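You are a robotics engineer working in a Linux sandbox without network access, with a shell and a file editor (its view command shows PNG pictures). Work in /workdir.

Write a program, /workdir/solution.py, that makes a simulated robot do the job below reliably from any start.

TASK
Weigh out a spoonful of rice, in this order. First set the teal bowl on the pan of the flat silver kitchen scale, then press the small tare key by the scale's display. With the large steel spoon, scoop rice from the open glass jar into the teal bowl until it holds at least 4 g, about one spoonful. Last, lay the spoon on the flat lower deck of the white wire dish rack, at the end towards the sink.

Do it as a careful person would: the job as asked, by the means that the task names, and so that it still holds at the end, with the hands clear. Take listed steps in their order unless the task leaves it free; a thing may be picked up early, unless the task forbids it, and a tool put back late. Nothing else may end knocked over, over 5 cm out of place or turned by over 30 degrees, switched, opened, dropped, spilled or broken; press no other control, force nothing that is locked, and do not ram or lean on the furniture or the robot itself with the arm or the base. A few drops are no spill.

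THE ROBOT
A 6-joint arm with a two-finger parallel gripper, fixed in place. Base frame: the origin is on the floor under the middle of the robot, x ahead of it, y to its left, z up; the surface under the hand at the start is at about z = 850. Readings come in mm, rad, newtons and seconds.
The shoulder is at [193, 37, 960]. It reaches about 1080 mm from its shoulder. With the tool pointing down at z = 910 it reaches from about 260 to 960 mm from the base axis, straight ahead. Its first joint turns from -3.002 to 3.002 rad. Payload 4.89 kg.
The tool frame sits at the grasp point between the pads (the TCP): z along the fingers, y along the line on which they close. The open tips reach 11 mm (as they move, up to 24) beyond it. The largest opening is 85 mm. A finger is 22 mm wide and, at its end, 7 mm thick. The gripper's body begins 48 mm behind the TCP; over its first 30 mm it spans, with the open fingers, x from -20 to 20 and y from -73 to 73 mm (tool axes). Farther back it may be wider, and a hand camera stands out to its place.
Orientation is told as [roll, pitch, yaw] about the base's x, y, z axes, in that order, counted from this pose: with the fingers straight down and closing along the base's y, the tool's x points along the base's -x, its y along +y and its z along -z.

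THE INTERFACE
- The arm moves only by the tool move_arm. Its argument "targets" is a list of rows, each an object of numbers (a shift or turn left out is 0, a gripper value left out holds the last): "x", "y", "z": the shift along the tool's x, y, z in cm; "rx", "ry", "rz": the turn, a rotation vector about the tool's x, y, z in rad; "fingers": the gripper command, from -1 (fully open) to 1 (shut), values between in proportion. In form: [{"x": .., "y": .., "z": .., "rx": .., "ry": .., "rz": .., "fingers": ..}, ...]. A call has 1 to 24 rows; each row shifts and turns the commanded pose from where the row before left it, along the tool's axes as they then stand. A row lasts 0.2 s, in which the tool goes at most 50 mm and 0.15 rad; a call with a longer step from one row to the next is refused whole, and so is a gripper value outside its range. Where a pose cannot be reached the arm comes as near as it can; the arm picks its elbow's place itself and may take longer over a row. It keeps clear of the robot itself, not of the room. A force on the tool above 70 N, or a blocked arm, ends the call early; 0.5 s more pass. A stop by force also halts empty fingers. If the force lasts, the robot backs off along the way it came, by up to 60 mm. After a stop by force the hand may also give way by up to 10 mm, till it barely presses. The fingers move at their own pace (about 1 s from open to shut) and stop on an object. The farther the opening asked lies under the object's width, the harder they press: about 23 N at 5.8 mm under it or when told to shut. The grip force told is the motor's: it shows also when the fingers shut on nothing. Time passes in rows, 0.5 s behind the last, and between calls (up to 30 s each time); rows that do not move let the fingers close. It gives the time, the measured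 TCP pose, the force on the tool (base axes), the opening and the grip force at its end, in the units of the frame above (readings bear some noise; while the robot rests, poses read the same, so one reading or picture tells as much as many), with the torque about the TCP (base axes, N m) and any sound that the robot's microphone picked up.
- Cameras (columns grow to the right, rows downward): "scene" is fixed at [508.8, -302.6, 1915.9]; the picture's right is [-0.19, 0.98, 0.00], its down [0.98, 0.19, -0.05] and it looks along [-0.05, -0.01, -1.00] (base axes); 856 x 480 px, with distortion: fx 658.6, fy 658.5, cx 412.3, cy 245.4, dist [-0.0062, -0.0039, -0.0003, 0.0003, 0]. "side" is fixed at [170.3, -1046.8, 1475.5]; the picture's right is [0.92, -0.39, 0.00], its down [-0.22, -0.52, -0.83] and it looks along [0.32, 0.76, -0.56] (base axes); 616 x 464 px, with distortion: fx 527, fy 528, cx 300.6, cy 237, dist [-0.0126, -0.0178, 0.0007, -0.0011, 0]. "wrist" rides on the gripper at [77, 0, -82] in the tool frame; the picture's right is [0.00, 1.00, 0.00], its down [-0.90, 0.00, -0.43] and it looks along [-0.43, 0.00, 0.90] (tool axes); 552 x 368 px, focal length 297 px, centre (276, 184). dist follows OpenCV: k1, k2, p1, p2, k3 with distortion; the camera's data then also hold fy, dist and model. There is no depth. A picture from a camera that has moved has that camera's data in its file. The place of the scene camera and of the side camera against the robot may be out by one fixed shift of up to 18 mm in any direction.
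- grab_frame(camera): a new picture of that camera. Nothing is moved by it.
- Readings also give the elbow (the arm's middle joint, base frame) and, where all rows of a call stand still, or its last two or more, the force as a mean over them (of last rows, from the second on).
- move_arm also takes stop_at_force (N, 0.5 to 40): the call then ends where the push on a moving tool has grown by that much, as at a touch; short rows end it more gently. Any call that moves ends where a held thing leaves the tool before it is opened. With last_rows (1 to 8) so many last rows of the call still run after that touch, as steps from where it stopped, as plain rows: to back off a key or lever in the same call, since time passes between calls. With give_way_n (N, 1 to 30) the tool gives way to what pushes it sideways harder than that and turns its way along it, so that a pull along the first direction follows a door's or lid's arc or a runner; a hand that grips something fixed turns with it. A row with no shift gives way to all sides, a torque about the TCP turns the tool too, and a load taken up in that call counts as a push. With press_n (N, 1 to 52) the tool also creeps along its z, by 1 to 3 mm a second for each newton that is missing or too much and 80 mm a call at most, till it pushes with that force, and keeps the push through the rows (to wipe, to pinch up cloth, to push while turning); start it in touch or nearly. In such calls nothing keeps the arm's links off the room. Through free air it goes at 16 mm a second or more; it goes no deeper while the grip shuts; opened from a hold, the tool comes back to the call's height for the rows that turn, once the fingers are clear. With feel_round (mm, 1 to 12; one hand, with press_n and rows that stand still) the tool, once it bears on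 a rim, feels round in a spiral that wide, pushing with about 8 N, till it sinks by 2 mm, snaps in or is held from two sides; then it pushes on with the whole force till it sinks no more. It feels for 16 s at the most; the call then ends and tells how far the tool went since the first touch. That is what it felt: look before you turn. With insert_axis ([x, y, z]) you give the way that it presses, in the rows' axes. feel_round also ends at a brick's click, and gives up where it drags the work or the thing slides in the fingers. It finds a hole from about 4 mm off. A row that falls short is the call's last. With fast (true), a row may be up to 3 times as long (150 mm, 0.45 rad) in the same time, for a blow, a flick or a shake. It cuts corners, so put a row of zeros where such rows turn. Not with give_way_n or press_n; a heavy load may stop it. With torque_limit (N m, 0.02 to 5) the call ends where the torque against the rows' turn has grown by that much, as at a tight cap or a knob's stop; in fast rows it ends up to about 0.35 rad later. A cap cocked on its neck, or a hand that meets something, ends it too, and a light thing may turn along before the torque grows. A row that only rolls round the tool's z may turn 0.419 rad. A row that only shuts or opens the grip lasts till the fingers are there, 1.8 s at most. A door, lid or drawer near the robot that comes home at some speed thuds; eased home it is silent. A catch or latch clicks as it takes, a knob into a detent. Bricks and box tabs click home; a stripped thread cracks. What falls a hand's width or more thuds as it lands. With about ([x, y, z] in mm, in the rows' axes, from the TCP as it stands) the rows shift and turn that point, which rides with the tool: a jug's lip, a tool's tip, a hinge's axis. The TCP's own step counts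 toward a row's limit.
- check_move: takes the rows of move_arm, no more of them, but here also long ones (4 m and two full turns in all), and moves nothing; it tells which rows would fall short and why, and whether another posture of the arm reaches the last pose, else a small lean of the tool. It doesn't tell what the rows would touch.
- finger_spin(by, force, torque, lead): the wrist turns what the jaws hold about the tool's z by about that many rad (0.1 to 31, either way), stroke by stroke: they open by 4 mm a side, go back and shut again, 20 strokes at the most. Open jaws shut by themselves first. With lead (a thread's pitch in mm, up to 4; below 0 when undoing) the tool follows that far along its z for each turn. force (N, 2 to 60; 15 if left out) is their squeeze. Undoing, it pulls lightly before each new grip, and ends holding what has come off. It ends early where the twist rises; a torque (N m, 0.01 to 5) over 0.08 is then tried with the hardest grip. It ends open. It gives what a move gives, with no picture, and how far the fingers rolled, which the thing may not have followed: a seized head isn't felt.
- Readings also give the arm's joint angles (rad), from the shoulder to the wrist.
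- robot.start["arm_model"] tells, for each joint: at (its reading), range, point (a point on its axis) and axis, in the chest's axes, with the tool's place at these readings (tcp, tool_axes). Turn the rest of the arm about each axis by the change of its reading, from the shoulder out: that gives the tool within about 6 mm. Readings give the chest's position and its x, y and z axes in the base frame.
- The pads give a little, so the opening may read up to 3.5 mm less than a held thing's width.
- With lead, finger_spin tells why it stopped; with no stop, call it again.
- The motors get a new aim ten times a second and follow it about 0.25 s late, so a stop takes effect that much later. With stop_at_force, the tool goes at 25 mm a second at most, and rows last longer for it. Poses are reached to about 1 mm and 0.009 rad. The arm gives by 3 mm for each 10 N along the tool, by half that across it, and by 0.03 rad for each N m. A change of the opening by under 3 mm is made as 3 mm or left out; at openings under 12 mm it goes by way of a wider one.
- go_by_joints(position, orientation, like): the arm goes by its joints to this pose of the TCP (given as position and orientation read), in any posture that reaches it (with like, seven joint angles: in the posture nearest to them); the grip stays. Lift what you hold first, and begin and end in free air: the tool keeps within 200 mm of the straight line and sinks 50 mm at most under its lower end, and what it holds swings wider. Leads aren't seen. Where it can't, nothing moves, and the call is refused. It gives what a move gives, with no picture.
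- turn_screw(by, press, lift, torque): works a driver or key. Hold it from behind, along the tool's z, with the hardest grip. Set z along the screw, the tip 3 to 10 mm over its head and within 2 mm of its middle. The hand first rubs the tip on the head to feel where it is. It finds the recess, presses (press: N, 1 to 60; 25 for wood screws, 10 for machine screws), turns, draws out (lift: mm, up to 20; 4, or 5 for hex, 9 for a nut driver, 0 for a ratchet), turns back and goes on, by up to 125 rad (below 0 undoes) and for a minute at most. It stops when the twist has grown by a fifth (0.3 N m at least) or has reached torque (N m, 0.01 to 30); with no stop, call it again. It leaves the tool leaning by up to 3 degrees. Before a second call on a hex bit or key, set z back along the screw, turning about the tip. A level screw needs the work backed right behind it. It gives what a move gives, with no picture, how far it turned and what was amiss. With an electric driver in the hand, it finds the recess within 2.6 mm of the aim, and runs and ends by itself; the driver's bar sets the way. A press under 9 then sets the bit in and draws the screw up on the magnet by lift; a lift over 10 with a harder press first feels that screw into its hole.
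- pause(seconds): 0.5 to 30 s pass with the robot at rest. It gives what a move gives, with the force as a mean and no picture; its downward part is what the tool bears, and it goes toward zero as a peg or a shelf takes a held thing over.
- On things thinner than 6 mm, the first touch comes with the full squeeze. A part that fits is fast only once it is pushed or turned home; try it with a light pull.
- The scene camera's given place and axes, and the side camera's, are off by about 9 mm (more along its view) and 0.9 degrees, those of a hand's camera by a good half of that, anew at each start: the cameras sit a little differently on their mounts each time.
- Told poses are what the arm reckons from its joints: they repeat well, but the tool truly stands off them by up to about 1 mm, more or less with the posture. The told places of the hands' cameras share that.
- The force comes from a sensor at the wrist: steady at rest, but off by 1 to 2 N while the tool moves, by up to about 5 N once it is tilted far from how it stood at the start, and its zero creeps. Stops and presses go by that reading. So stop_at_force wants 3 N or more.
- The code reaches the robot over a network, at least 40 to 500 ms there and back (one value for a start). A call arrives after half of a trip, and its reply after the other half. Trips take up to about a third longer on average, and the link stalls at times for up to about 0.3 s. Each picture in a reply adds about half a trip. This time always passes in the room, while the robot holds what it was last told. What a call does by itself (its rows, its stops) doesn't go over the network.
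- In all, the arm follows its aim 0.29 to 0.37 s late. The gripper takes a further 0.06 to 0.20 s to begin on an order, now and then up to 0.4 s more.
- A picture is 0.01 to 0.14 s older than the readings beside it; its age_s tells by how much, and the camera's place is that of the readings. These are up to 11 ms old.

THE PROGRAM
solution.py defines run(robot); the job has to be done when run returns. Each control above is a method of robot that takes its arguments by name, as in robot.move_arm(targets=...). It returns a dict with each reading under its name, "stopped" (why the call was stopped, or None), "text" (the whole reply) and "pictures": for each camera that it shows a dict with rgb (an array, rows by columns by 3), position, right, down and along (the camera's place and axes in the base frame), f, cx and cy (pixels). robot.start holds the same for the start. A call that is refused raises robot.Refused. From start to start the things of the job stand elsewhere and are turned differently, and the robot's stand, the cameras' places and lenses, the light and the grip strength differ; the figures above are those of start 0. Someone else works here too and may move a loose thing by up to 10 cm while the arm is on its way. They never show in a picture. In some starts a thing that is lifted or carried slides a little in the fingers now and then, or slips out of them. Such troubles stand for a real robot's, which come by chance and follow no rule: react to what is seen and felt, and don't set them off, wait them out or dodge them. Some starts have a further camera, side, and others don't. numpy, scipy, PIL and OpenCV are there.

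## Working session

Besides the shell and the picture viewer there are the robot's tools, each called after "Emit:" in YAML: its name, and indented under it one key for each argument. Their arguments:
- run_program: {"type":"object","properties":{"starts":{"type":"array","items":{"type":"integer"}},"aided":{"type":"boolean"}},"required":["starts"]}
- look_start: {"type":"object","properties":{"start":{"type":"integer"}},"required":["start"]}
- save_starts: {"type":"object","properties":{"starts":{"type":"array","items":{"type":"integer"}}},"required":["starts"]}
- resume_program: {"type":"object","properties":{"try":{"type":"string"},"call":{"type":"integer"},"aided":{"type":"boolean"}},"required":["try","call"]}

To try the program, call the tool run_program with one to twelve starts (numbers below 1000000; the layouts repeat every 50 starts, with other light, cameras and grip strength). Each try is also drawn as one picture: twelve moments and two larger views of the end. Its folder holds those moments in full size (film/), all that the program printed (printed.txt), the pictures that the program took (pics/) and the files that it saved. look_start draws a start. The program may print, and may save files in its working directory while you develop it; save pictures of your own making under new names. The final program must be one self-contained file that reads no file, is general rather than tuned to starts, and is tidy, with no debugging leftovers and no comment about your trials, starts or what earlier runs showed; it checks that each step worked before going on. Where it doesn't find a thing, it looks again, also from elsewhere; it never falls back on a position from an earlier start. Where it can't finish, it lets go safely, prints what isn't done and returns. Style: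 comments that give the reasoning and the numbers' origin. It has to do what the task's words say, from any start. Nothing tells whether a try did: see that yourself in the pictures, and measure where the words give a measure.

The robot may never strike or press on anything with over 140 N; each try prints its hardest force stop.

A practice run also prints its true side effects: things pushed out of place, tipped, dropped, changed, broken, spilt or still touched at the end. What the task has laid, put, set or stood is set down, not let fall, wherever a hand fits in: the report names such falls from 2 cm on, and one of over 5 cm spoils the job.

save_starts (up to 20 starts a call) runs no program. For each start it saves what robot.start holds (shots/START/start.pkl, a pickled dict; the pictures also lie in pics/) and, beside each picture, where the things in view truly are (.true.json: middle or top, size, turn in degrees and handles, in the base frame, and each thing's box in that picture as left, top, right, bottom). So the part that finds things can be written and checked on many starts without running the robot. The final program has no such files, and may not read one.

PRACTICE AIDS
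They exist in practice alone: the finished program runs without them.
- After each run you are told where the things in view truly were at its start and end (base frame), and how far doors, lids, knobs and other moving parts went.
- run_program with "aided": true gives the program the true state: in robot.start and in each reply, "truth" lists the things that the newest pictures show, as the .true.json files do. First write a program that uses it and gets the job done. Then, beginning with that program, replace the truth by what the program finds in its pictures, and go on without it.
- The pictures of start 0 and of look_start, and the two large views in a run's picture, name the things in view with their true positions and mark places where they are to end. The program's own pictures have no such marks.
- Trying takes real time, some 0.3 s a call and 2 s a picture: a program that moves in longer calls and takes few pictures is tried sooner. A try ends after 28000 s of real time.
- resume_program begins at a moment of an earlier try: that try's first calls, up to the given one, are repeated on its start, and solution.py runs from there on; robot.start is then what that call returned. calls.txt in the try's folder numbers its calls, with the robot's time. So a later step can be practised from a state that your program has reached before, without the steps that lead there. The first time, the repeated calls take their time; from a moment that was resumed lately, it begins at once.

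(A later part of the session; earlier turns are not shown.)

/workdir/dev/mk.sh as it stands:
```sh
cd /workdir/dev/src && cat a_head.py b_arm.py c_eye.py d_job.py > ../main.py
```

```bash
cd /workdir/dev; cat src/a_head.py src/b_arm.py
```

```text
"""Weigh out a spoonful of rice: bowl on the scale, tare, scoop, spoon into the dish rack.

Everything is found with the wrist camera, whose true seat is worked out first from a few
overlapping pictures. Lengths are in mm and angles in rad. A pose is the six numbers of the
robot's readings: x, y, z, roll, pitch, yaw.
"""
import copy
import itertools
from collections import namedtuple

import cv2
import numpy as np
from scipy.optimize import least_squares, minimize
from scipy.spatial.transform import Rotation

UP = np.array([0.0, 0.0, 1.0])
COUNTER = 850.0                         # height of the worktop, from the robot's description

# The hand. The camera's seat is from the description; the rest was felt or taken from pictures.
FINGERS_DOWN = np.diag([-1.0, 1.0, -1.0])           # the tool's axes at roll = pitch = yaw = 0
CAMERA_AT = np.array([76.9, 0.0, -81.6])
CAMERA_AXES = np.array([(0, 1, 0), (-0.9026, 0, -0.4305), (-0.4305, 0, 0.9026)]).T    # right, down, along
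TIP = 24.2                              # reach of the nearly shut finger tips beyond the TCP
HEEL = np.array([-11.0, 0.0, TIP])      # the tips' corner that is lowest when the hand leans back
TOE = np.array([11.0, 0.0, TIP])        # and when it leans forward

# Sizes of the things, measured in pictures. Places on the scale count from the middle of its
# pan and places on the rack from the middle of the lower deck's end by the sink; in both, x runs
# towards the wall and y along the worktop towards the sink.
PAN_HEIGHT = 18.0
SCALE_BOX = np.array([[(-128, 93), (-86, 86), (0, PAN_HEIGHT)]])
KEY_AT, KEY_HEIGHT = (-104.0, -55.0), 21.0
DISPLAY_AT = (-104.0, 0.0)
BOWL_RADIUS, BOWL_HEIGHT = 67.5, 59.0
JAR_RADIUS, JAR_HEIGHT = 45.0, 148.0
SPOON_HALF = 94.5                       # the spoon's own frame: x from its middle to its lip, z up
LIP = np.array([SPOON_HALF, 0.0, 6.0])
BALANCE = 25                            # it balances about here, on its neck
DECK_HEIGHT = 51.0
RACK_FROM_SCALE = (295.0, 248.0)        # only where to look for the rack first
COUNTER_EDGE = -450.0                   # the worktop's front edge, in the rack's frame

# What the arm has to keep clear of, in the rack's frame: x, y and z ranges (z over the worktop).
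FURNITURE = np.array([
    [(-152, -135), (-322, 118), (0, 154)],          # the rack's front side
    [(-152, 205), (106, 118), (0, 154)],            # its side towards the sink
    [(-150, 205), (-322, -99), (0, 277)],           # its upper tier
    [(66, 205), (-70, 92), (0, 147)],               # its cutlery cups
    [(-110, 260), (230, 502), (0, 260)],            # tap and bottle
    [(-145, 300), (-1500, 502), (620, 1500)],       # wall cupboards with their handles
    [(-700, 300), (500, 600), (-850, 1500)],        # the wall at the worktop's end
], float)

# A grip on the spoon: how far the hand leans back from the lip, where along the spoon it holds, and how
# far up the pads. On the bare worktop only the tips' last 2 mm meet the thin handle, which is too little
# to carry it by. So it is slid till the handle juts over the worktop's edge, and gripped firmly there:
# in the middle of the 37 mm long pads, where it is still held after it has slid by a centimetre.
Grip = namedtuple('Grip', 'lean along depth')
SCOOPING_GRIP = Grip(1.0, -79.0, 24)    # keeps the hand out of the jar's way
RACK_GRIP = Grip(0.42, -71.0, 20)       # the narrow rack wants the hand nearly upright
FINGERS_FRONT = -53.0                   # how far along the spoon the fingers reach in both
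SLIDING_GRIPS = [Grip(lean, along, 0) for lean in (0.3, 0.55, 0, 0.9, -0.3) for along in (-15, -40, -64, 15)]
SLIDING_GRIPS += [Grip(0.55, BALANCE, 0), Grip(-0.3, BALANCE + 5, 0)]       # for a spoon on the brink
# The fingers' way (inland, height) down to that place; it keeps the spoon over the worktop. It is
# an arc about the lip, so that a spoon which hangs in the fingers is pushed level, unjammed.
LAYING = [(140, 215), (130, 162), (95, 137), (62, 102), (40, 61), (31, 34), (0, 30), (0, 1)]

# A stop of the spoon's lip, counted from a vessel's axis and the worktop; the dip is in degrees.
Lip = namedtuple('Lip', 'ahead height dip left', defaults=[0])
BESIDE_JAR = (45, 195, 60, -85)         # the camera sees all of the jar's ring, and the spoon clear of it
# The jar is 84 mm wide inside and filled to 80; from 100 to 118 it narrows to a neck of 64. The
# spoon goes in steeply, crosses to the far wall, and rises as flat as the near rim lets it.
INTO_JAR = [(5, 170, 70), (5, 85, 70)]
THROUGH_RICE = [(14, 70, 62), (30, 62, 59), (37, 68, 54), (37, 82, 49)]
OUT_OF_JAR = [(35, 96, 44), (27, 108, 42), (24, 120, 36), (23, 132, 27), (23, 146, 14), (23, 160, 3), (23, 195, 3)]
# Pouring keeps the fingers 165 high, over the jar beside the scale, and the lip well inside the bowl.
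POURING = [(12, 195, 3), (12, 152, 12), (12, 117, 25), (8, 83, 40), (0, 55, 58), (-5, 50, 80), (-5, 50, 95)]

MOST_LEAN = 1.15                        # leaning back farther, the hand would meet the forearm at some headings
SAME_PLACE = 12                         # from close by, a spoon that lies on its face seems shifted by 7 mm
GRAMS_WANTED = 5                        # the display rounds, so 4 might be only 3.5 g


class Stuck(Exception):
    """A step can't be done."""


# ---------------------------------------------------------------- geometry

def turned(roll=0.0, pitch=0.0, yaw=0.0):
    return Rotation.from_euler('xyz', [roll, pitch, yaw]).as_matrix()


def towards(heading):
    return np.array([np.cos(heading), np.sin(heading), 0.0])


def wrapped(angle):
    return (angle + np.pi) % (2 * np.pi) - np.pi


def flat_distance(a, b):
    return float(np.hypot(a[0] - b[0], a[1] - b[1]))


def apart(a, b):
    """How far two places are apart; a turn counts by what it does 80 mm from the middle."""
    return flat_distance(a, b) + 80 * abs(wrapped(a[2] - b[2]))


def at(place, x=0.0, y=0.0, height=0.0):
    """The point that lies at x, y in the frame of a place (x, y, heading), over the worktop."""
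    return np.array([place[0], place[1], COUNTER + height]) + turned(yaw=place[2]) @ [x, y, 0.0]


def within(place, points):
    """The reverse of at()."""
    return (np.asarray(points) - at(place)) @ turned(yaw=place[2])


def axes_of(pose):
    return turned(*pose[3:]) @ FINGERS_DOWN


def pose_with(axes, tool_point, world_point):
    """The pose with these tool axes that brings a point riding with the tool to a given place."""
    angles = Rotation.from_matrix(axes @ FINGERS_DOWN).as_euler('xyz')
    return np.r_[world_point - axes @ tool_point, angles]


def raised(pose, by):
    return np.r_[pose[:3] + by * UP, pose[3:]]


def backed(pose, by):
    return np.r_[pose[:3] - by * axes_of(pose)[:, 2], pose[3:]]


def rolled_over(pose):
    return pose_with(axes_of(pose) @ turned(yaw=np.pi), np.zeros(3), pose[:3])


def viewing(target, distance, yaw, pitch=0.35):
    """The pose that puts the target in the middle of the picture; pitch 0.44 looks straight down."""
    return pose_with(turned(0, pitch, yaw) @ FINGERS_DOWN, CAMERA_AT + distance * CAMERA_AXES[:, 2], target)


def seat_of(grip):
    """The held spoon's origin and axes in the tool's frame."""
    axes = turned(pitch=-grip.lean) @ np.diag([1.0, -1.0, -1.0])
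    held_at = (TIP - grip.depth) * UP if grip.depth else HEEL if grip.lean >= 0 else TOE
    return held_at - grip.along * axes[:, 0], axes


def spoon_pose(grip, point, goal, heading, dip=0.0):
    """The pose that brings a point of the held spoon to the goal, at this heading and dip."""
    origin, axes = seat_of(grip)
    return pose_with(turned(0, dip, heading) @ axes.T, origin + axes @ point, goal)


def lying_pose(grip, place, height=0.0, dip=0.0, swing=0.0):
    """The pose for this grip on a spoon that lies at a place, or is raised and turned at the fingers."""
    return spoon_pose(grip, (grip.along, 0, 0), at(place, grip.along, 0, height), place[2] + swing, dip)


def between(a, b, step, turn):
    """Evenly spaced poses after a, up to b."""
    angle = np.linalg.norm(b[3:] - a[3:])
    count = max(1, int(np.ceil(max(np.linalg.norm(b[:3] - a[:3]) / step, angle / turn))))
    return [a + (b - a) * (i + 1) / count for i in range(count)]


# ---------------------------------------------------------------- the arm

class Arm:
    """Moves the hand through poses, and knows where its links stand for a pose."""

    def __init__(self, robot):
        self.robot = robot
        self.shoulder = np.add(robot.start['chest position'], robot.start['arm_model']['point'][0])
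        self.note(robot.start)

    def note(self, reply):
        self.reply = reply
        self.opening = reply['opening']
        self.pose = self.unwound(np.r_[reply['position'], reply['orientation']])
        return reply

    def posture(self, pose):
        """The links' places and the angles that have limits. Lengths are those of arm_model."""
        axes = axes_of(pose)
        wrist = pose[:3] - 242 * axes[:, 2]
        span = wrist - self.shoulder
        bearing = np.arctan2(span[1], span[0]) - np.arcsin(min(1, 134 / np.hypot(*span[:2])))
        ahead, left = towards(bearing), towards(bearing + np.pi / 2)
        link = np.cross(axes[:, 2], left)
        link /= max(np.linalg.norm(link), 1e-6)
        knuckle = wrist - 100 * link
        forearm_end = knuckle - 127 * left
        out, high = (forearm_end - self.shoulder) @ ahead, forearm_end[2] - self.shoulder[2]
        reach = np.hypot(out, high)
        rise = np.arctan2(high, out) + np.arccos(
            np.clip((425 ** 2 + reach ** 2 - 392 ** 2) / (2 * 425 * reach), -1, 1))
        elbow = self.shoulder + 425 * (np.cos(rise) * ahead + np.sin(rise) * UP) + 7 * left
        twist = np.arctan2(axes[:, 0] @ np.cross(link, axes[:, 2]), -axes[:, 0] @ link)
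        # Neither stretched nor folded, the last joint off its stop (3.05), and the hand neither in line
        # with the wrist nor bent back against the forearm (check_move allows that up to -0.935).
        easy = 210 < reach < 790 and out > 60 and abs(twist) < 3.0 and -0.93 < axes[:, 2] @ left < 0.985
        links = [(wrist, knuckle, 50), (knuckle + 20 * left, forearm_end - 22 * left, 50),
                 (forearm_end, elbow, 60)]
        return bearing - twist, easy, links

    def unwound(self, pose):
        """The same pose with the yaw that the last joint reaches without passing its stop."""
        yaw = self.posture(pose)[0]
        return np.r_[pose[:5], yaw + wrapped(pose[5] - yaw)]

    def balls(self, pose, opening):
        """Balls (x, y, z, radius) that cover the hand and arm, the 8 of the fingers first. The fingers'
        sizes are from the description; the other parts' and the links' radii are from pictures."""
        axes = axes_of(pose)
        half = opening / 2
        rods = [((0, s * (half + 3), 13), (0, s * (half + 8), -20), 11) for s in (-1, 1)]
        rods += [((0, s * (half + 14), -28), (0, s * (46 + half / 3), -68), 19) for s in (-1, 1)]
        rods += [((0, -22, -85), (0, 22, -85), 24), ((0, 0, -125), (0, 0, -175), 41),       # body
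                 ((0, 0, -200), (0, 0, -265), 41), ((81, 0, -100), (81, 0, -100), 22),      # camera
                 ((70, 0, -108), (40, 0, -125), 8)]
        rods += [((-47, -14, z), (-47, 14, z), 12) for z in (-96, -116)]                    # box
        rods = [(pose[:3] + axes @ a, pose[:3] + axes @ b, r) for a, b, r in rods]
        rods += self.posture(pose)[2]
        counts = [4] * (len(rods) - 2) + [7, 14]
        return np.vstack([np.linspace(np.r_[a, r], np.r_[b, r], n) for (a, b, r), n in zip(rods, counts)])

    def move(self, *poses, step=45.0, turn=0.13, **options):
        """Go through the poses, by at most step and turn a row. False if it stopped or fell short."""
        way = [self.pose]
        for pose in poses:
            way += between(way[-1], self.unwound(pose), step, turn)
        rows = []
        for a, b in zip(way, way[1:]):
            axes = axes_of(a)
            shift = axes.T @ (b[:3] - a[:3]) / 10
            spin = Rotation.from_matrix(axes.T @ axes_of(b)).as_rotvec()
            rows.append(dict(zip(('x', 'y', 'z', 'rx', 'ry', 'rz'), map(float, np.r_[shift, spin]))))
        for first in range(0, len(rows), 24):
            if self.note(self.robot.move_arm(targets=rows[first:first + 24], **options))['stopped']:
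                return False
        return np.linalg.norm(self.pose[:3] - way[-1][:3]) < 10

    def touch(self, pose, force=4.0, step=2.0):
        """Creep towards the pose. True if something was touched on the way."""
        return not self.move(pose, step=step, stop_at_force=force)

    def rise(self, by=np.inf, step=15.0):
        """Straight up, to 240 at the most: that is over the jar and keeps the wrist under the cupboards."""
        self.move(raised(self.pose, np.clip(COUNTER + 240 - self.pose[2], 0, by)), step=step)

    def roll_over(self):
        """Half a turn about the fingers, in the direction that the last joint has room for."""
        by = -np.copysign(np.pi, self.reply['joint angles'][-1])
        self.note(self.robot.move_arm(targets=[{'rz': by / 16}] * 16))

    def open_to(self, width):
        self.note(self.robot.move_arm(targets=[{'fingers': 1 - 2 * width / 85}]))

    def shut(self):
        self.open_to(0)
```

```bash
cd /workdir/dev; sed -n 1,320p src/d_job.py
```

```text
# ---------------------------------------------------------------- the job

class Job:
    """The steps of the task. Each looks afresh before it touches a thing, since things may be moved."""

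    def __init__(self, robot):
        self.robot, self.arm = robot, Arm(robot)
        self.mount, self.view = np.zeros(6), None
        self.scale = Thing('scale', SCALE, 0.3, turns=True)
        self.bowl = Thing('teal bowl', BOWL, 0.25, heights=(0.0, PAN_HEIGHT))
        self.jar = Thing('jar', JAR, 0.25)
        self.lid = Thing('lid', LID, 0.5)
        self.spoon = Thing('spoon', SPOON, 0.3, turns=True, juts=True)
        self.rack = None
        self.held = None                # the bowl or the spoon
        self.dropped = False            # whether anything has slipped out of the fingers
        self.laden = False              # whether there is rice on the spoon
        self.hangs = False              # whether the spoon has swung far down in the fingers
        self.bowl_seat = None           # the held bowl's foot and axes, in the tool's frame
        self.taken = self.grip = None   # the grip on the spoon: as it was taken, and as last seen

    # ---- keeping clear

    def load_balls(self, pose, droop):
        """Balls that cover what the hand holds; the spoon also as it would hang if it drooped."""
        if self.held is self.spoon:
            balls = np.array([(x, 0, 3, 7) for x in range(-88, 40, 21)] + [(58, 0, 4, 18), (77, 0, 4, 18)])
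            seats = [seat_of(self.grip._replace(lean=self.grip.lean + more)) for more in (0, droop)]
        else:
            balls = np.array([(*(r * towards(a))[:2], z, 12) for a in np.arange(12) * np.pi / 6
                              for r, z in ((57, 49), (48, 28), (28, 11))])
            seats = [self.bowl_seat]
        return np.vstack([np.c_[pose[:3] + (origin + balls[:, :3] @ axes.T) @ axes_of(pose).T, balls[:, 3]]
                          for origin, axes in seats])

    def gaps(self, balls, ignore=None):
        """Each ball's distance from the furniture and from the things that stand about."""
        gap = np.inf
        for place, boxes in ((self.rack, FURNITURE), (self.scale.place, SCALE_BOX)):
            points = within(place, balls[:, :3])[:, None]
            outside = np.maximum(0, np.maximum(boxes[..., 0] - points, points - boxes[..., 1]))
            gap = np.minimum(gap, np.linalg.norm(outside, axis=2).min(axis=1))
        for thing, radius, height in ((self.jar, JAR_RADIUS, JAR_HEIGHT), (self.lid, 39, 15),
                                      (self.bowl, BOWL_RADIUS, BOWL_HEIGHT + PAN_HEIGHT)):
            if thing.place is not None and thing not in (ignore, self.held):
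                beside = np.hypot(*(balls[:, :2] - thing.place[:2]).T) - radius
                over = balls[:, 2] - COUNTER - height
                gap = np.minimum(gap, np.hypot(np.maximum(beside, 0), np.maximum(over, 0)))
        return gap - balls[:, 3]

    def room(self, poses, opening=None, ignore=None, load=False, droop=0.0):
        """The least room that the arm has at these poses; below 0 also where it can't stand so."""
        least = np.inf
        for pose in poses:
            if not self.arm.posture(pose)[1]:
                return -100.0
            balls = self.arm.balls(pose, self.arm.opening if opening is None else opening)
            x, _, z = within(self.rack, balls[8:, :3]).T                        # fingers may touch the worktop
            over_counter = (np.hypot(np.maximum(COUNTER_EDGE - x, 0), np.maximum(z, 0)) - balls[8:, 3]).min()
            if load and self.held:
                balls = np.vstack([balls, self.load_balls(pose, droop)])
            least = min(least, over_counter + 10, self.gaps(balls, ignore).min())
        return least

    def best_way(self, ways, wanted, droop=0.0):
        """The first of these ways that leaves the room wanted, or as much as its ends allow; else
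        the roomiest. None if all are blocked."""
        start, options = self.arm.pose, []
        for way in ways:
            way = [self.arm.unwound(pose) for pose in way]
            enough = min(wanted, self.room([start, way[-1]], load=True, droop=droop) - 1)
            poses = [p for a, b in zip([start] + way, way) for p in between(a, b, 25, 0.15)]
            room = self.room(poses, load=True, droop=droop)
            if room >= max(enough, -99):
                return way
            options.append((room, way))
        room, way = max(options, key=lambda option: option[0])
        return way if room > 0 else None

    def travel(self, goal, **pace):
        """Go to a pose in free air by the lowest way that leaves room; where the hand can't turn on
        the way, it does so upright at either end. False if a load was lost."""
        lean = self.grip.lean - 0.6 if self.laden and self.held else 0      # rice stays on up to a dip of 0.7
        heights = [0, 150, 200, 240, 280, 330, 370]
        if self.held and self.hangs and flat_distance(self.arm.pose, goal) > 100:
            heights.reverse()           # it may hang 210 below the hand, and has to pass over the jar
        ends = [[raised(pose, max(0.0, COUNTER + height - pose[2])) for pose in (self.arm.pose, goal)]
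                for height in heights]
        detours = ([a, np.r_[spot[:3], 0, lean, a[5]], np.r_[spot[:3], 0, lean, b[5]], b, goal]
                   for a, b in ends for spot in (a, b))
        way = self.best_way(([a, b, goal] for a, b in ends), 30, droop=0.15) or self.best_way(detours, 30, droop=0.15)
        if way is None:
            raise Stuck('there is no free way for the arm')
        if self.arm.move(*way, **pace):
            return True
        if self.held and not self.holding():
            return False
        raise Stuck('the arm was stopped on its way')

    def holding(self):
        """Whether something is still between the shut fingers: rim and handle keep them 4 mm apart."""
        if self.held and self.arm.opening < 1.5:
            print('The %s slipped out with the hand %d mm high.' % (self.held.name, self.arm.pose[2] - COUNTER))
            self.held, self.dropped = None, True
        return self.held is not None

    # ---- finding things

    def look(self):
        self.view = View(self.robot.grab_frame(camera='wrist')['pictures']['wrist'], self.arm.opening, self.mount)
        return self.view

    def look_at(self, target, distance=380.0, yaw=0.0, pitch=0.35):
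        self.travel(viewing(target, distance, self.rack[2] + yaw, pitch))
        return self.look()

    def sees(self, thing):
        """Whether the last picture shows the thing near its last place, which is then corrected."""
        return thing.spot(self.view, self.rack, reach=120)

    def search(self, thing):
        """Look for a thing over its last place, then all along the worktop."""
        targets = [(at(self.rack, -330, y), yaw) for y, yaw in (
            (200, 0.0), (-20, 0.0), (-220, 0.0), (360, 0.0), (-80, 1.2), (200, 1.2), (60, -1.2))]
        if thing.place is not None:     # aiming past it keeps the fingers out of the line of sight
            targets.insert(0, (at(thing.place) + 40 * towards(self.rack[2]), 0.0))
        for target, yaw in targets:
            pose = viewing(target, 420 if self.held else 380, self.rack[2] + yaw)
            if self.room([pose], load=True) > 10:
                self.travel(pose)
                if thing.spot(self.look(), self.rack):
                    return
        raise Stuck('the %s is nowhere in sight' % thing.name)

    def survey(self):
        """Find the scale, calibrate the camera from views around it, then find the rest."""
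        arm = self.arm
        arm.open_to(85)
        # So close to its base and so high, the hand is clear of the room whichever way it faces.
        first = np.arctan2(arm.pose[1], arm.pose[0])
        for bearing in first + np.array([0, -0.5, -1.0, 0.5, 1.0]):
            arm.move(np.r_[420 * towards(bearing) + (COUNTER + 340) * UP, 0, -0.05, bearing])
            if self.scale.spot(self.look(), slack=3):
                break
        else:
            raise Stuck('the scale is nowhere in sight')
        scale = self.scale.place
        self.rack = np.r_[at(scale, *RACK_FROM_SCALE)[:2], scale[2]]
        # Quarter turns of the hand either way tell a shift of the camera from a tilt.
        views = [self.look_at(at(scale, x, y), 380, yaw, pitch) for x, y, yaw, pitch in (
            (-40, 100, -1.4, 0.0), (-30, 30, 0, 0.35), (-40, 200, 1.4, 0.1), (-30, 290, 0, 0.35))]
        rack_views = [self.look_at(at(self.rack, -50, y, 70), 430, 0, -0.3) for y in (-60, 60)]
        self.mount = calibrated(views + rack_views)
        for view in views + rack_views:
            view.remount(self.mount)
        for y in (-160, 160, None):
            trials = grid(*(around(*axis) for axis in zip(self.rack, (140, 140, 0.12), (3, 3, 0.02))))
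            rack, _, score = fit(rack_views[-2:], RACK, trials, (3, 3, 0.02, 0, 0), 1.5)
            if score > 0.2:
                break
            if y is None:
                raise Stuck('the dish rack is nowhere in sight')
            rack_views.append(self.look_at(at(self.rack, -50, y, 70), 430, 0, -0.3))
        self.rack = np.array(rack[:3], float)
        for thing, order in ((self.scale, (1, 0)), (self.jar, (2, 0, 3, 1)), (self.spoon, (3, 2))):
            if not any(thing.spot(views[k], self.rack) for k in order):
                self.search(thing)
        self.lid.spot(rack_views[1], self.rack)

    def close_in(self, thing, pose_for, hover):
        """Hover by a thing till a fresh picture shows it where it was thought to be, then give the
        pose for it. None if it has gone or can't be reached."""
        for _ in range(4):
            before, pose = thing.place, pose_for(thing.place)
            if pose is None or not self.travel(hover(pose), step=30 if self.held else 45):
                return None
            self.look()
            if not self.sees(thing):
                return None
            if apart(thing.place, before) < 6:
                return pose_for(thing.place)
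        return None

    def unmoved(self, thing):
        """A last look before the fingers shut."""
        before = thing.place
        self.look()
        return self.sees(thing) and apart(thing.place, before) < SAME_PLACE

    # ---- the bowl

    def pinch_pose(self, foot):
        """Pinching the bowl's wall, from the side away from the sink or the nearest that has room.
        The wall flares by 0.3 rad and is 63 mm from the bowl's axis at 53 mm height; the pads lie
        flat on it, so the bowl hangs level."""
        options = []
        for swing in (0, 0.5, -0.5, 1.0, -1.0, 1.5, -1.5, 2.0, -2.0):
            yaw = self.rack[2] + swing
            pose = pose_with(turned(0.3, 0, yaw) @ FINGERS_DOWN, np.zeros(3),
                             foot + 63 * towards(yaw - np.pi / 2) + 53 * UP)
            options.append((min(25, self.room([pose, backed(pose, 70)], 42, self.bowl)), pose))
        room, pose = max(options, key=lambda option: option[0])
        return pose if room > 3 else None

    def bowl_foot(self, place):
        """The middle of the bowl's foot, on the scale or on the worktop."""
        low, high = SCALE_BOX[0].T
        middle = within(self.scale.place, at(place, height=1))
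        return at(place, height=PAN_HEIGHT * np.all((low < middle) & (middle < high)))

    def bowl_on_pan(self):
        """Within 25 mm of the middle the foot is all on the pan, and the rim leaves the key free."""
        return flat_distance(self.bowl.place, self.scale.place) < 25

    def take_bowl(self):
        """Come along the wall with 18 mm of play on either side, and stop at any touch."""
        arm = self.arm
        arm.open_to(42)
        pose = self.close_in(self.bowl, lambda place: self.pinch_pose(self.bowl_foot(place)),
                             lambda pose: backed(pose, 70))
        if pose is None:
            return False
        arm.move(backed(pose, 45))
        if not arm.touch(pose, 5, 5) and self.unmoved(self.bowl):
            arm.shut()
            self.held = self.bowl
            axes = axes_of(arm.pose)
            self.bowl_seat = axes.T @ (self.bowl_foot(self.bowl.place) - arm.pose[:3]), axes.T
            if self.holding() and arm.move(raised(arm.pose, 30), step=15) and self.holding():
                return True
            self.held = None
            arm.open_to(42)
        arm.move(backed(arm.pose, 80), step=20)
        return False

    def put_bowl(self, foot):
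        """Lower the bowl till it stands, and let go. It may have sunk a few mm in the fingers."""
        arm = self.arm
        origin, axes = self.bowl_seat
        tool = axes_of(arm.pose)
        down = pose_with(Rotation.align_vectors([UP], [tool @ axes[:, 2]])[0].as_matrix() @ tool, origin, foot)
        if self.travel(raised(down, 40), step=30) and arm.move(raised(down, 18), step=12):
            arm.touch(raised(down, -10))
            self.bowl.place = np.r_[foot[:2], 0]
        self.held = None
        arm.open_to(36)
        arm.move(backed(arm.pose, 70), step=20)

    def set_bowl(self):
        """Take and put the bowl till a picture shows it on the pan."""

        def on_pan(place):
            return self.pinch_pose(at(place, height=PAN_HEIGHT))

        def hover(pose):                # from a little short of the pan, the display is in view too
            return raised(pose, 50) - np.r_[55 * towards(self.rack[2]), 0, 0, 0]

        for _ in range(7):
            if self.holding():
                if self.close_in(self.scale, on_pan, hover) is not None:
                    self.put_bowl(at(self.scale.place, height=PAN_HEIGHT))
                elif self.holding():
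                    self.search(self.scale)
                continue
            self.search(self.bowl)
            self.sees(self.scale)
            if self.bowl_on_pan():
                return
            self.take_bowl()
        raise Stuck('the bowl would not get onto the pan')

    # ---- the scale

    def read_scale(self):
        """Read the display; a held spoon is kept over the bowl, since a few grains may still fall off it."""
        for swing in (0, 0.3, -0.3, None, 0, 0.3):
            if swing is None:
                self.search(self.scale)
                continue
            if self.held:
                self.look_at(at(self.scale.place, -33, 90, PAN_HEIGHT), 340, np.pi / 2 + swing, 0.45)
            else:
                self.look_at(at(self.scale.place, -90, 0, PAN_HEIGHT), 230, swing, 0.2)
            grams = read_display(self.view, self.scale.place) if self.sees(self.scale) else None
            if grams is not None:
                return grams
        raise Stuck("the scale's display can't be read")

    def tare(self):
        """Press with the shut finger tips, harder each time up to a key's 40 N, till the display shows 0."""
        arm = self.arm
        arm.shut()

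        def on_key(place):
            return pose_with(turned(yaw=place[2]) @ FINGERS_DOWN, TIP * UP, at(place, *KEY_AT, KEY_HEIGHT))

        if self.read_scale() == 0:
            raise Stuck("the scale doesn't show the bowl's weight")
        for force in (8, 12, 20, 30, 40):
            pose = self.close_in(self.scale, on_key, lambda pose: raised(pose, 70))
            if pose is not None:
                arm.move(raised(pose, 8), step=20)
                arm.touch(raised(pose, -4 - 0.3 * force), force, 1)     # the arm gives 0.3 mm a newton
                arm.move(raised(pose, 70), step=20)
            if self.read_scale() == 0:
                return
        raise Stuck("the scale won't go to zero")

    # ---- the spoon

    def handle_pose(self, place, grip):
        """The pose that brings the fingers round the lying spoon for this grip, and the room that it
        leaves. For any firm grip the hand comes leaning, since only then it sees the whole spoon."""

        def inland(xs, ys):             # how far inside the worktop's edge the innermost of these corners is
            return max(within(self.rack, at(place, x, y))[0] for x in xs for y in ys) - COUNTER_EDGE

        if grip.depth:
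```

```bash
cd /workdir/dev; sed -n 321,630p src/d_job.py
```

```text
            poses = [lying_pose(SCOOPING_GRIP, place), lying_pose(RACK_GRIP, place)]
            # The open fingers, 22 by 44 mm, have to pass the edge; much farther out, a brush would tip the spoon off.
            margin = np.inf if -28 < inland((FINGERS_FRONT - 22, FINGERS_FRONT), (-22, 22)) < -3 else -100.0
        else:                           # a little askew where that keeps the last joint off its stop
            poses = [max((lying_pose(grip, place, swing=swing) for swing in (0, 0.15, -0.15)),
                         key=lambda pose: self.arm.posture(pose)[1])]
            margin = inland([grip.along], (-13, 13))        # one tip at least has to feel the worktop
        return poses[0], min(margin, self.room([raised(pose, by) for pose in poses for by in (0, 40, 80)], 26))

    def take_spoon(self, grip):
        """Grip the 12 mm wide handle by its edges and lift it a little. False if it didn't come along."""
        arm = self.arm

        def on_handle(place):
            pose, room = self.handle_pose(place, grip)
            return pose if room > 5 else None

        arm.open_to(26)
        pose = self.close_in(self.spoon, on_handle, lambda pose: raised(pose, 58 if grip.depth else 50))
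        if pose is None:
            return False
        arm.move(raised(pose, 30 if grip.depth else 10), step=15)
        if grip.depth:
            there = not arm.touch(pose, 4, 4)
        else:                           # the tips feel for the worktop and shut just over it
            there = (arm.touch(raised(pose, -6), 4, 1.5) and abs(arm.pose[2] - pose[2]) < 3
                     and arm.move(raised(arm.pose, 0.3)))
        if there and self.unmoved(self.spoon):
            if grip.depth:
                arm.move(lying_pose(grip, self.spoon.place), turn=0.1)
            arm.shut()
            self.held, self.taken, self.grip, self.hangs = self.spoon, grip, grip, False
            if self.holding() and arm.move(raised(arm.pose, 36 if grip.depth else 3), step=10) and self.holding():
                return True
            self.held = None
            arm.open_to(26)
        arm.rise(50)
        return False

    def check_grip(self):
        """Correct the grip by the last picture. A held spoon that doesn't show there has swung down."""
        if self.holding():
            grip = find_in_hand(self.view, self.grip)
            self.grip, self.hangs = grip or self.grip, grip is None or grip.lean > self.taken.lean + 0.45

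    def held_with(self, grip):
        """Whether the spoon was taken with this grip and, when last seen, still sat much that way.
        With more droop the hand has no room by the jar, and with more slide the pads near the handle's end."""
        return (self.holding() and self.taken == grip and not self.hangs
                and -0.15 < self.grip.lean - grip.lean < 0.24 and abs(self.grip.along - grip.along) < 10)

    def seated(self):
        """Shut fingers also hold a spoon that has swung down; only a picture tells."""
        self.look()
        self.check_grip()
        return self.held_with(self.taken)

    def release_spoon(self, place):
        """Let go and rise. False if the spoon had already left the fingers."""
        held = self.holding()
        if held:
            self.held, self.spoon.place = None, place
            self.arm.open_to(24)
        self.arm.rise(60)
        return held

    def edge_place(self):
        """Where the spoon can lie with 8 mm between the open fingers and the worktop's edge. It
        points askew, so that the leaning hand passes the robot's own shoulder."""
        options = []
        for y, askew in itertools.product((280, 250, 310, 220, 190), (-0.5, -0.35, -0.65)):
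            heading = self.rack[2] + askew
            corner = np.r_[at(self.rack, COUNTER_EDGE - 8, y)[:2], heading]
            place = np.r_[at(corner, -FINGERS_FRONT, -22)[:2], heading]
            beside = self.gaps(np.array([(*at(place, x), 25) for x in (0, 70, 150)])).min()
            options.append((min(self.handle_pose(place, SCOOPING_GRIP)[1], beside, 12), place))
        room, place = max(options, key=lambda option: option[0])
        if room < 8:
            raise Stuck("there is no room for the spoon at the worktop's edge")
        return place

    def edge_poses(self, grip, way):
        place = self.edge_place()
        return [lying_pose(grip, np.r_[at(place, inland)[:2], place[2]], height) for inland, height in way]

    def lift_spoon(self):
        """Lift it with all of it over the 180 mm of wood between the worktop's edge and the sink's rim."""
        y = within(self.rack, at(self.edge_place()))[1] - 55
        place = np.r_[at(self.rack, COUNTER_EDGE + 90, y)[:2], self.rack[2] - 0.8]
        return all(self.travel(lying_pose(self.taken, place, height), step=30) for height in (36, 195))

    def slide_spoon(self, place):
        """Skim the spoon to a place, turning it where its middle is well inside the worktop."""
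        here, ways = self.spoon.place, []
        y = within(self.rack, at(place))[1]
        for x, along in itertools.product((-390, -415, -360), (0, 60, -60)):
            middle = at(self.rack, x, y + along)[:2]
            turn = (self.arm.unwound(lying_pose(self.grip, np.r_[middle, place[2]])) - self.arm.pose)[5]
            stops = [np.r_[middle, place[2] - share * turn] for share in np.linspace(0.9, 0, 10)]
            ways += [[lying_pose(self.grip, stop, 3) for stop in first + stops + [place]]
                     for first in ([], [np.r_[here[:2], stops[0][2]]])]
        way = self.best_way(ways, 8)
        if self.arm.move(*way, step=20) if way else self.travel(lying_pose(self.grip, place, 20), step=30):
            self.arm.move(lying_pose(self.grip, place, 0.7), step=10)
        self.release_spoon(place)

    def lay_spoon(self, place, hover, *way):
        """Set the firmly held spoon down and let go. False if it slipped out or met something on the way."""
        arm = self.arm
        if self.travel(hover, step=30):
            # The worktop pushes a drooping spoon back up with about 5 N, and one that stands on its lip with 20.
            if arm.move(*way[:-1], step=5, stop_at_force=40):
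                arm.move(way[-1], step=5, stop_at_force=15)
            if self.holding() and arm.pose[2] > way[-1][2] + 20:        # more than it can sink between the pads
                arm.move(hover, step=15)
                return False
        return self.release_spoon(place)

    def lay_on_edge(self):
        place = self.edge_place()
        if not self.grip.depth:
            self.slide_spoon(place)
            return
        grip = Grip(*map(min, self.grip, self.taken))       # as it was taken, unless it has been pushed up or in
        for first in (0 if self.hangs else 3, 0, 0):        # only a hanging spoon needs the whole arc
            arc = self.edge_poses(SCOOPING_GRIP, LAYING[first:-2])
            self.lay_spoon(place, *arc, *self.edge_poses(grip, LAYING[-2:]))
            if not self.holding():
                return
        raise Stuck('something is in the way under the spoon')

    def turn_spoon_over(self):
        """A spoon that fell on its face is lifted, rolled over with the hand, and laid down again."""
        self.spoon.parts = SPOON_FACE_DOWN
        taken = self.take_spoon(SCOOPING_GRIP)
        self.spoon.parts = SPOON
        if taken and self.lift_spoon():
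            self.arm.roll_over()
            # Pushed level by more than a radian, the handle ends 6 mm lower on the pads.
            way = [raised(rolled_over(pose), 6) for pose in self.edge_poses(SCOOPING_GRIP, LAYING)]
            self.lay_spoon(self.edge_place(), *way)
            self.arm.rise(90)
            self.arm.roll_over()

    def spoon_face_down(self):
        place = self.spoon.place
        view = self.look_at(at(place, 30, 25), 240, place[2] - self.rack[2] + np.pi / 2, -0.3)
        return face_down(view.without_floor(self.rack), place)

    def hold_spoon(self, grip):
        """Get the spoon into the fingers with this firm grip, from wherever it is."""
        for _ in range(10):
            if self.holding():
                self.lay_on_edge()
            self.look()
            if not self.sees(self.spoon):
                self.search(self.spoon)
                self.sees(self.jar)
            if self.handle_pose(self.spoon.place, grip)[1] <= 5:
                self.take_spoon(max(SLIDING_GRIPS, key=lambda g: min(18, self.handle_pose(self.spoon.place, g)[1])))
            elif self.dropped and grip == SCOOPING_GRIP and self.spoon_face_down():
                self.turn_spoon_over()
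            elif self.take_spoon(grip) and self.lift_spoon() and self.seated():
                return
        raise Stuck('the spoon would not stay in the fingers')

    # ---- the rice

    def lip_poses(self, vessel, heading, way):
        frame = np.r_[vessel.place[:2], heading]
        return [spoon_pose(self.grip, LIP, at(frame, lip.ahead, lip.left, lip.height), heading,
                           max(np.radians(lip.dip), self.grip.lean - MOST_LEAN))
                for lip in itertools.starmap(Lip, way)]

    def come_by(self, vessel, first, way, **pace):
        """Hold the spoon by a vessel till a fresh picture shows both as they were thought to be. Gives
        the heading for the way on: away from the sink, or the nearest that has room. None if the
        spoon has to be taken anew."""
        for _ in range(5):
            room, heading = max(((min(12, self.room(self.lip_poses(vessel, h, [first] + way), ignore=vessel)), h)
                                 for h in self.rack[2] - np.pi / 2 + np.array([0, 0.3, -0.3, 0.6, -0.6, 0.9, 1.2])),
                                key=lambda option: option[0])
            if room < 3:
                if self.held_with(SCOOPING_GRIP):
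                    raise Stuck('there is no room for the hand by the %s' % vessel.name)
                break
            place, lean = vessel.place, self.grip.lean
            if not self.travel(self.lip_poses(vessel, heading, [first])[0], **pace):
                return None
            self.look()
            self.check_grip()
            if self.hangs:
                break
            if not self.sees(vessel):
                if self.laden:          # looking round would tip the rice out
                    self.lay_on_edge()
                self.search(vessel)
            elif self.held and apart(vessel.place, place) < 6 and abs(self.grip.lean - lean) < 0.04:
                return heading
            if not self.holding():
                return None
        self.lay_on_edge()
        return None

    def scoop(self):
        """Bring up a spoonful, unless the spoon has to be taken anew or meets the glass."""
        arm = self.arm
        way = INTO_JAR + THROUGH_RICE + OUT_OF_JAR
        heading = self.come_by(self.jar, BESIDE_JAR, way, step=30)
        if heading is None or not self.held_with(SCOOPING_GRIP):
            return
        poses = self.lip_poses(self.jar, heading, way)
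        # Grains that jam give short peaks of 8 N and more, so only a harder push counts as a hit.
        if (arm.move(poses[0], step=15) and not arm.touch(poses[1], 5, 5)
                and arm.move(*poses[2:-1], step=5, turn=0.05, stop_at_force=20) and arm.move(poses[-1], step=10)):
            self.laden = True
        elif self.holding():            # back to the jar's middle and straight up
            origin, axes = seat_of(self.grip)
            lip = arm.pose[:3] + axes_of(arm.pose) @ (origin + axes @ LIP)
            ahead, _, dip = INTO_JAR[0]
            arm.move(*self.lip_poses(self.jar, heading, [(ahead, max(lip[2] - COUNTER, 90), dip), INTO_JAR[0]]),
                     step=6, turn=0.06)

    def pour(self):
        """Carry the rice level and slowly, then tip the spoon past upright so that the grains slide off.
        False if the spoon has to be taken anew first."""
        heading = self.come_by(self.bowl, POURING[0], POURING, step=15, turn=0.05)
        if heading is not None:
            poses = self.lip_poses(self.bowl, heading, POURING)
            if self.arm.move(*poses, step=12, turn=0.08):
                self.laden = False
                self.arm.move(raised(poses[-1], 100), step=25)
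        return not self.laden

    def fill_bowl(self):
        """The jar's neck keeps the spoon so steep that it brings up only 0.5 to 2 g at a time."""
        for _ in range(24):
            if not self.held_with(SCOOPING_GRIP):
                self.hold_spoon(SCOOPING_GRIP)
            if not self.laden:
                self.scoop()
            if self.laden and self.pour():
                if not self.bowl_on_pan():
                    if self.holding():
                        self.lay_on_edge()
                    self.set_bowl()
                grams = self.read_scale()
                self.check_grip()
                print('The scale shows %d g.' % grams)
                if grams >= GRAMS_WANTED:
                    return
        raise Stuck('too little rice came up')

    # ---- putting away

    def rack_spoon(self):
        """The spoon goes across the wires, so that it can't slip between them. It is let go with its
        bowl resting squarely on the deck, since a bowl that stands on its rim topples and may jump.
        This place leaves the hand 8 mm from the rack's rim, and the forearm as much from its upper tier."""
        place = np.r_[at(self.rack, -10, -20)[:2], self.rack[2] - 0.8]
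        down = lying_pose(RACK_GRIP, place, DECK_HEIGHT + 27, dip=0.2)      # the finger tips 5 mm over the wires
        if self.room([way(down, by) for way in (backed, raised) for by in (0, 40, 80, 150)], 24) < 5:
            raise Stuck('there is no room for the hand in the rack')
        for _ in range(3):
            self.hold_spoon(RACK_GRIP)
            if self.travel(backed(down, 150), step=30) and self.seated():
                laid = self.lay_spoon(place, self.arm.pose, down)       # the slanting way passes the cups' rim
                there = not self.held and handle_on_deck(self.look(), place)
                self.arm.rise(step=20)
                if there:
                    if not laid:        # fishing it off the wires again would only risk a second fall
                        print('The spoon lies in its place on the deck, but it fell there and was not set down.')
                    return
        raise Stuck('the spoon would not get into the rack')

    def let_go(self):
        """Put down what the hand holds, on the worktop if it can, else on whatever is below."""
        arm = self.arm
        try:
            if self.holding() and self.held is self.spoon:
                self.lay_on_edge()
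            elif self.held:
                self.put_bowl(self.bowl_foot(self.bowl.place))
        except (Stuck, self.robot.Refused):
            arm.touch(raised(arm.pose, COUNTER - arm.pose[2]), 4, 5)
            self.held = None
            arm.open_to(30)
        arm.rise()


def run(robot):
    job = Job(robot)
    steps = [('looking round', job.survey), ('setting the bowl on the scale', job.set_bowl),
             ('taring', job.tare), ('scooping the rice', job.fill_bowl),
             ('laying the spoon in the rack', job.rack_spoon)]
    for done, (_, step) in enumerate(steps):
        try:
            step()
        except (Stuck, robot.Refused) as trouble:
            job.let_go()
            print('Not done: %s (%s).' % (', '.join(name for name, _ in steps[done:]), trouble))
            return
    print('Done.')
```

```bash
cd /workdir/dev; cat sh2.py | head -30; python3 sh2.py 084_start205 30 60 2>&1 | cut -c1-220 | head -50; grep -o "rice jar middle \[[^]]*\]" -r ../runs/083_start205/*.txt | head
```

```text
import harness,numpy as np,sys
from main import *
def show(run,a,b):
    L=harness.load(f'../runs/{run}/log.pkl'); print(run)
    t=next(e['truth']['dish rack'] for e in L if 'dish rack' in e['truth']); rack=np.r_[t['top'][:2],np.radians(t['yaw']+90)]
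    for e in L:
        if 'position' in e: pose=np.r_[e['position'],e['orientation']]
        if not a<=e['n']<=b: continue
        s=e['truth'].get('spoon',{}); f='spoon' in e['fresh']
        print(e['n'],e['tag'][-28:],e['rows'],(within(rack,pose[:3])-[COUNTER_EDGE,0,0]).round().astype(int),round(pose[4],2),e.get('opening'),e.get('wrist_force'),str(e.get('stopped') or '')[11:40],e.get('heard') or '',*((within(rack,s['centre']).round().astype(int)-[-450,0,0],s['tilt'],(axes_of(pose).T@(s['centre']-pose[:3])).round().astype(int)) if f else ()))
if __name__=='__main__':
    A=sys.argv[1:]
    for i in range(0,len(A),3): show(A[i],int(A[i+1]),int(A[i+2]))
084_start205
30 go/rise/move 6 [-43 274 158] -1.0 24.1 [-1.1, 0.3, -4.1]   [ 11 239   2] 178 [ 96  -4 138]
31 go/roll_over 16 [-43 274 157] 1.0 24.1 [-1.1, 0.3, -3.5]   [ 11 239   2] 178 [-96   4 138]
32 go/look 0 [-43 274 157] 1.0 None None   [ 11 239   2] 178 [-96   4 138]
33 go/hold_spoon/look 0 [-43 274 157] 1.0 None None   [ 11 239   2] 178 [-96   4 138]
34 ace_down/look_at/travel/move 18 [ 13 191 121] -0.3 24.1 [-0.3, 1.4, 0.5]   [ 11 239   2] 178 [ -2  26 126]
35 spoon_face_down/look_at/look 0 [ 13 191 121] -0.3 None None   [ 11 239   2] 178 [ -2  26 126]
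36 over/take/take_spoon/open_to 1 [ 13 192 121] -0.3 27.2 [-0.1, 1.4, 0.5]   [ 11 239   2] 178 [ -2  26 126]
37 e_spoon/close_in/travel/move 18 [-60 281  58] 1.0 27.2 [-0.7, -0.3, -3.2]   [ 11 239   2] 178 [-3 -1 99]
38 ake/take_spoon/close_in/look 0 [-60 281  58] 1.0 None None   [ 11 239   2] 178 [-3 -1 99]
39 on_over/take/take_spoon/move 2 [-58 280  30] 1.0 27.2 [-0.8, 0.6, -2.8]   [ 11 239   2] 178 [19  1 82]
40 r/take/take_spoon/touch/move 8 [-57 280   0] 1.0 27.2 [-0.9, 0.3, -3.1]   [ 11 239   2] 178 [45  0 65]
41 take/take_spoon/unmoved/look 0 [-57 280   0] 1.0 None None   [ 11 239   2] 178 [45  0 65]
42 on_over/take/take_spoon/move 1 [-58 282   1] 1.0 27.2 [-1.3, -0.2, -3.5]   [ 11 239   2] 178 [44  1 67]
43 take/take_spoon/shut/open_to 1 [-58 281   1] 1.0 11.9 [-1.5, -0.1, -3.2]   [ 11 239   2] 178 [44  1 67]
44 on_over/take/take_spoon/move 4 [-58 281  37] 1.0 11.9 [-0.7, -0.1, -4.5]   [ 11 239  38] 178 [45  1 67]
45 _spoon/<genexpr>/travel/move 6 [ 34 237  36] 1.0 11.9 [-0.3, -1.0, -3.4]   [ 90 179  37] 178 [44  0 68]
46 _spoon/<genexpr>/travel/move 8 [ 34 239 195] 1.0 11.9 [-0.3, -1.0, -4.3]   [ 89 180 196] 178 [44  0 68]
47 on/turn_spoon_over/roll_over 16 [ 34 239 195] -1.0 11.9 [-0.5, -1.2, -3.2]   [ 57 215 122] 68 [43  0 67]
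48 n_over/lay_spoon/travel/move 5 [ 79 207 222] -1.0 11.9 [-1.1, 0.4, -3.7]   [108 191 148] 68 [44 -1 67]
49 rn_spoon_over/lay_spoon/move 24 [ 29 235 130] -1.0 11.9 [-1.1, 0.1, -2.6]   [ 73 210  68] 47 [25  0 76]
50 rn_spoon_over/lay_spoon/move 24 [-22 263  40] -1.0 11.9 [-1.1, -0.6, -3.8]   [ 37 230  13] 7 [-14   0  72]
51 rn_spoon_over/lay_spoon/move 5 [-42 274  37] -1.0 11.9 [-0.7, -0.5, -3.1]   [ 17 240  11] 5 [-15  -1  71]
52 rn_spoon_over/lay_spoon/move 7 [-43 274   8] -1.0 11.9 [-1.1, 0.5, -1.9]   [ 11 243  11] 26 [-37  -2  51]
53 _spoon/release_spoon/open_to 1 [-43 274   8] -1.0 24.1 [-0.6, 0.2, -3.0]   [ 10 238   3] 0 [-31  -6  56]
54 poon/release_spoon/rise/move 4 [-43 274  67] -1.0 24.1 [-0.9, 0.6, -4.0]   [ 10 238   3] 0 [19 -6 89]
55 on/turn_spoon_over/rise/move 6 [-43 274 157] -1.0 24.1 [-1.3, 0.4, -3.3]   [ 10 238   3] 0 [ 95  -6 137]
56 on/turn_spoon_over/roll_over 16 [-43 274 157] 1.0 24.1 [-1.1, 0.5, -3.2]   [ 10 238   3] 0 [-95   5 138]
57 go/hold_spoon/look 0 [-43 274 157] 1.0 None None   [ 10 238   3] 0 [-95   5 138]
58 ace_down/look_at/travel/move 18 [ 17 189 121] -0.3 24.1 [-0.2, 1.2, 0.3]   [ 10 238   3] 0 [ -3  30 125]
59 spoon_face_down/look_at/look 0 [ 17 189 121] -0.3 None None   [ 10 238   3] 0 [ -3  30 125]
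60 poon/take/take_spoon/open_to 1 [ 17 189 121] -0.3 27.2 [-0.3, 1.3, 0.4]   [ 10 238   3] 0 [ -3  29 124]
```

```bash
cd /workdir/dev; sh mk.sh && cp main.py ../solution.py; time python3 fake.py "[0]" "range(0,20,2)" 2>&1 | tail -30
```

```text
0 0 None Done. 482 (-3, 'trial/run/tare/touch') {'miss scale': 1, 'miss spoon': 1, 'miss jar': 1, 'take': 6, 'fd': 4}
2 0 None Done. 427 (-3, 'trial/run/tare/touch') {'miss scale': 2, 'miss spoon': 1, 'take': 5, 'fd': 3}
4 0 None Done. 471 (-3, 'trial/run/tare/touch') {'miss scale': 1, 'miss spoon': 1, 'take': 6, 'fd': 4}
6 0 None Done. 413 (-3, 'trial/run/tare/touch') {'miss scale': 2, 'miss spoon': 1, 'miss jar': 1, 'take': 5, 'fd': 3}
8 0 None Done. 390 (-3, 'trial/run/tare/touch') {'miss scale': 1, 'miss spoon': 1, 'take': 4, 'fd': 2}
10 0 None Done. 407 (-3, 'trial/run/tare/touch') {'miss scale': 1, 'miss spoon': 1, 'take': 5, 'fd': 3}
12 0 None Done. 397 (-3, 'trial/run/tare/touch') {'miss scale': 1, 'miss spoon': 1, 'miss jar': 1, 'take': 5, 'fd': 3}
14 0 None Done. 533 (-3, 'trial/run/tare/touch') {'miss scale': 2, 'miss spoon': 1, 'take': 7, 'fd': 5}
16 0 None Done. 478 (-3, 'trial/run/tare/touch') {'miss scale': 1, 'miss spoon': 1, 'take': 6, 'fd': 4}
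18 0 None Done. 431 (-3, 'trial/run/tare/touch') {'miss scale': 1, 'miss spoon': 1, 'take': 5, 'fd': 3}
real	0m43.445s
user	0m42.515s
sys	0m0.230s
```

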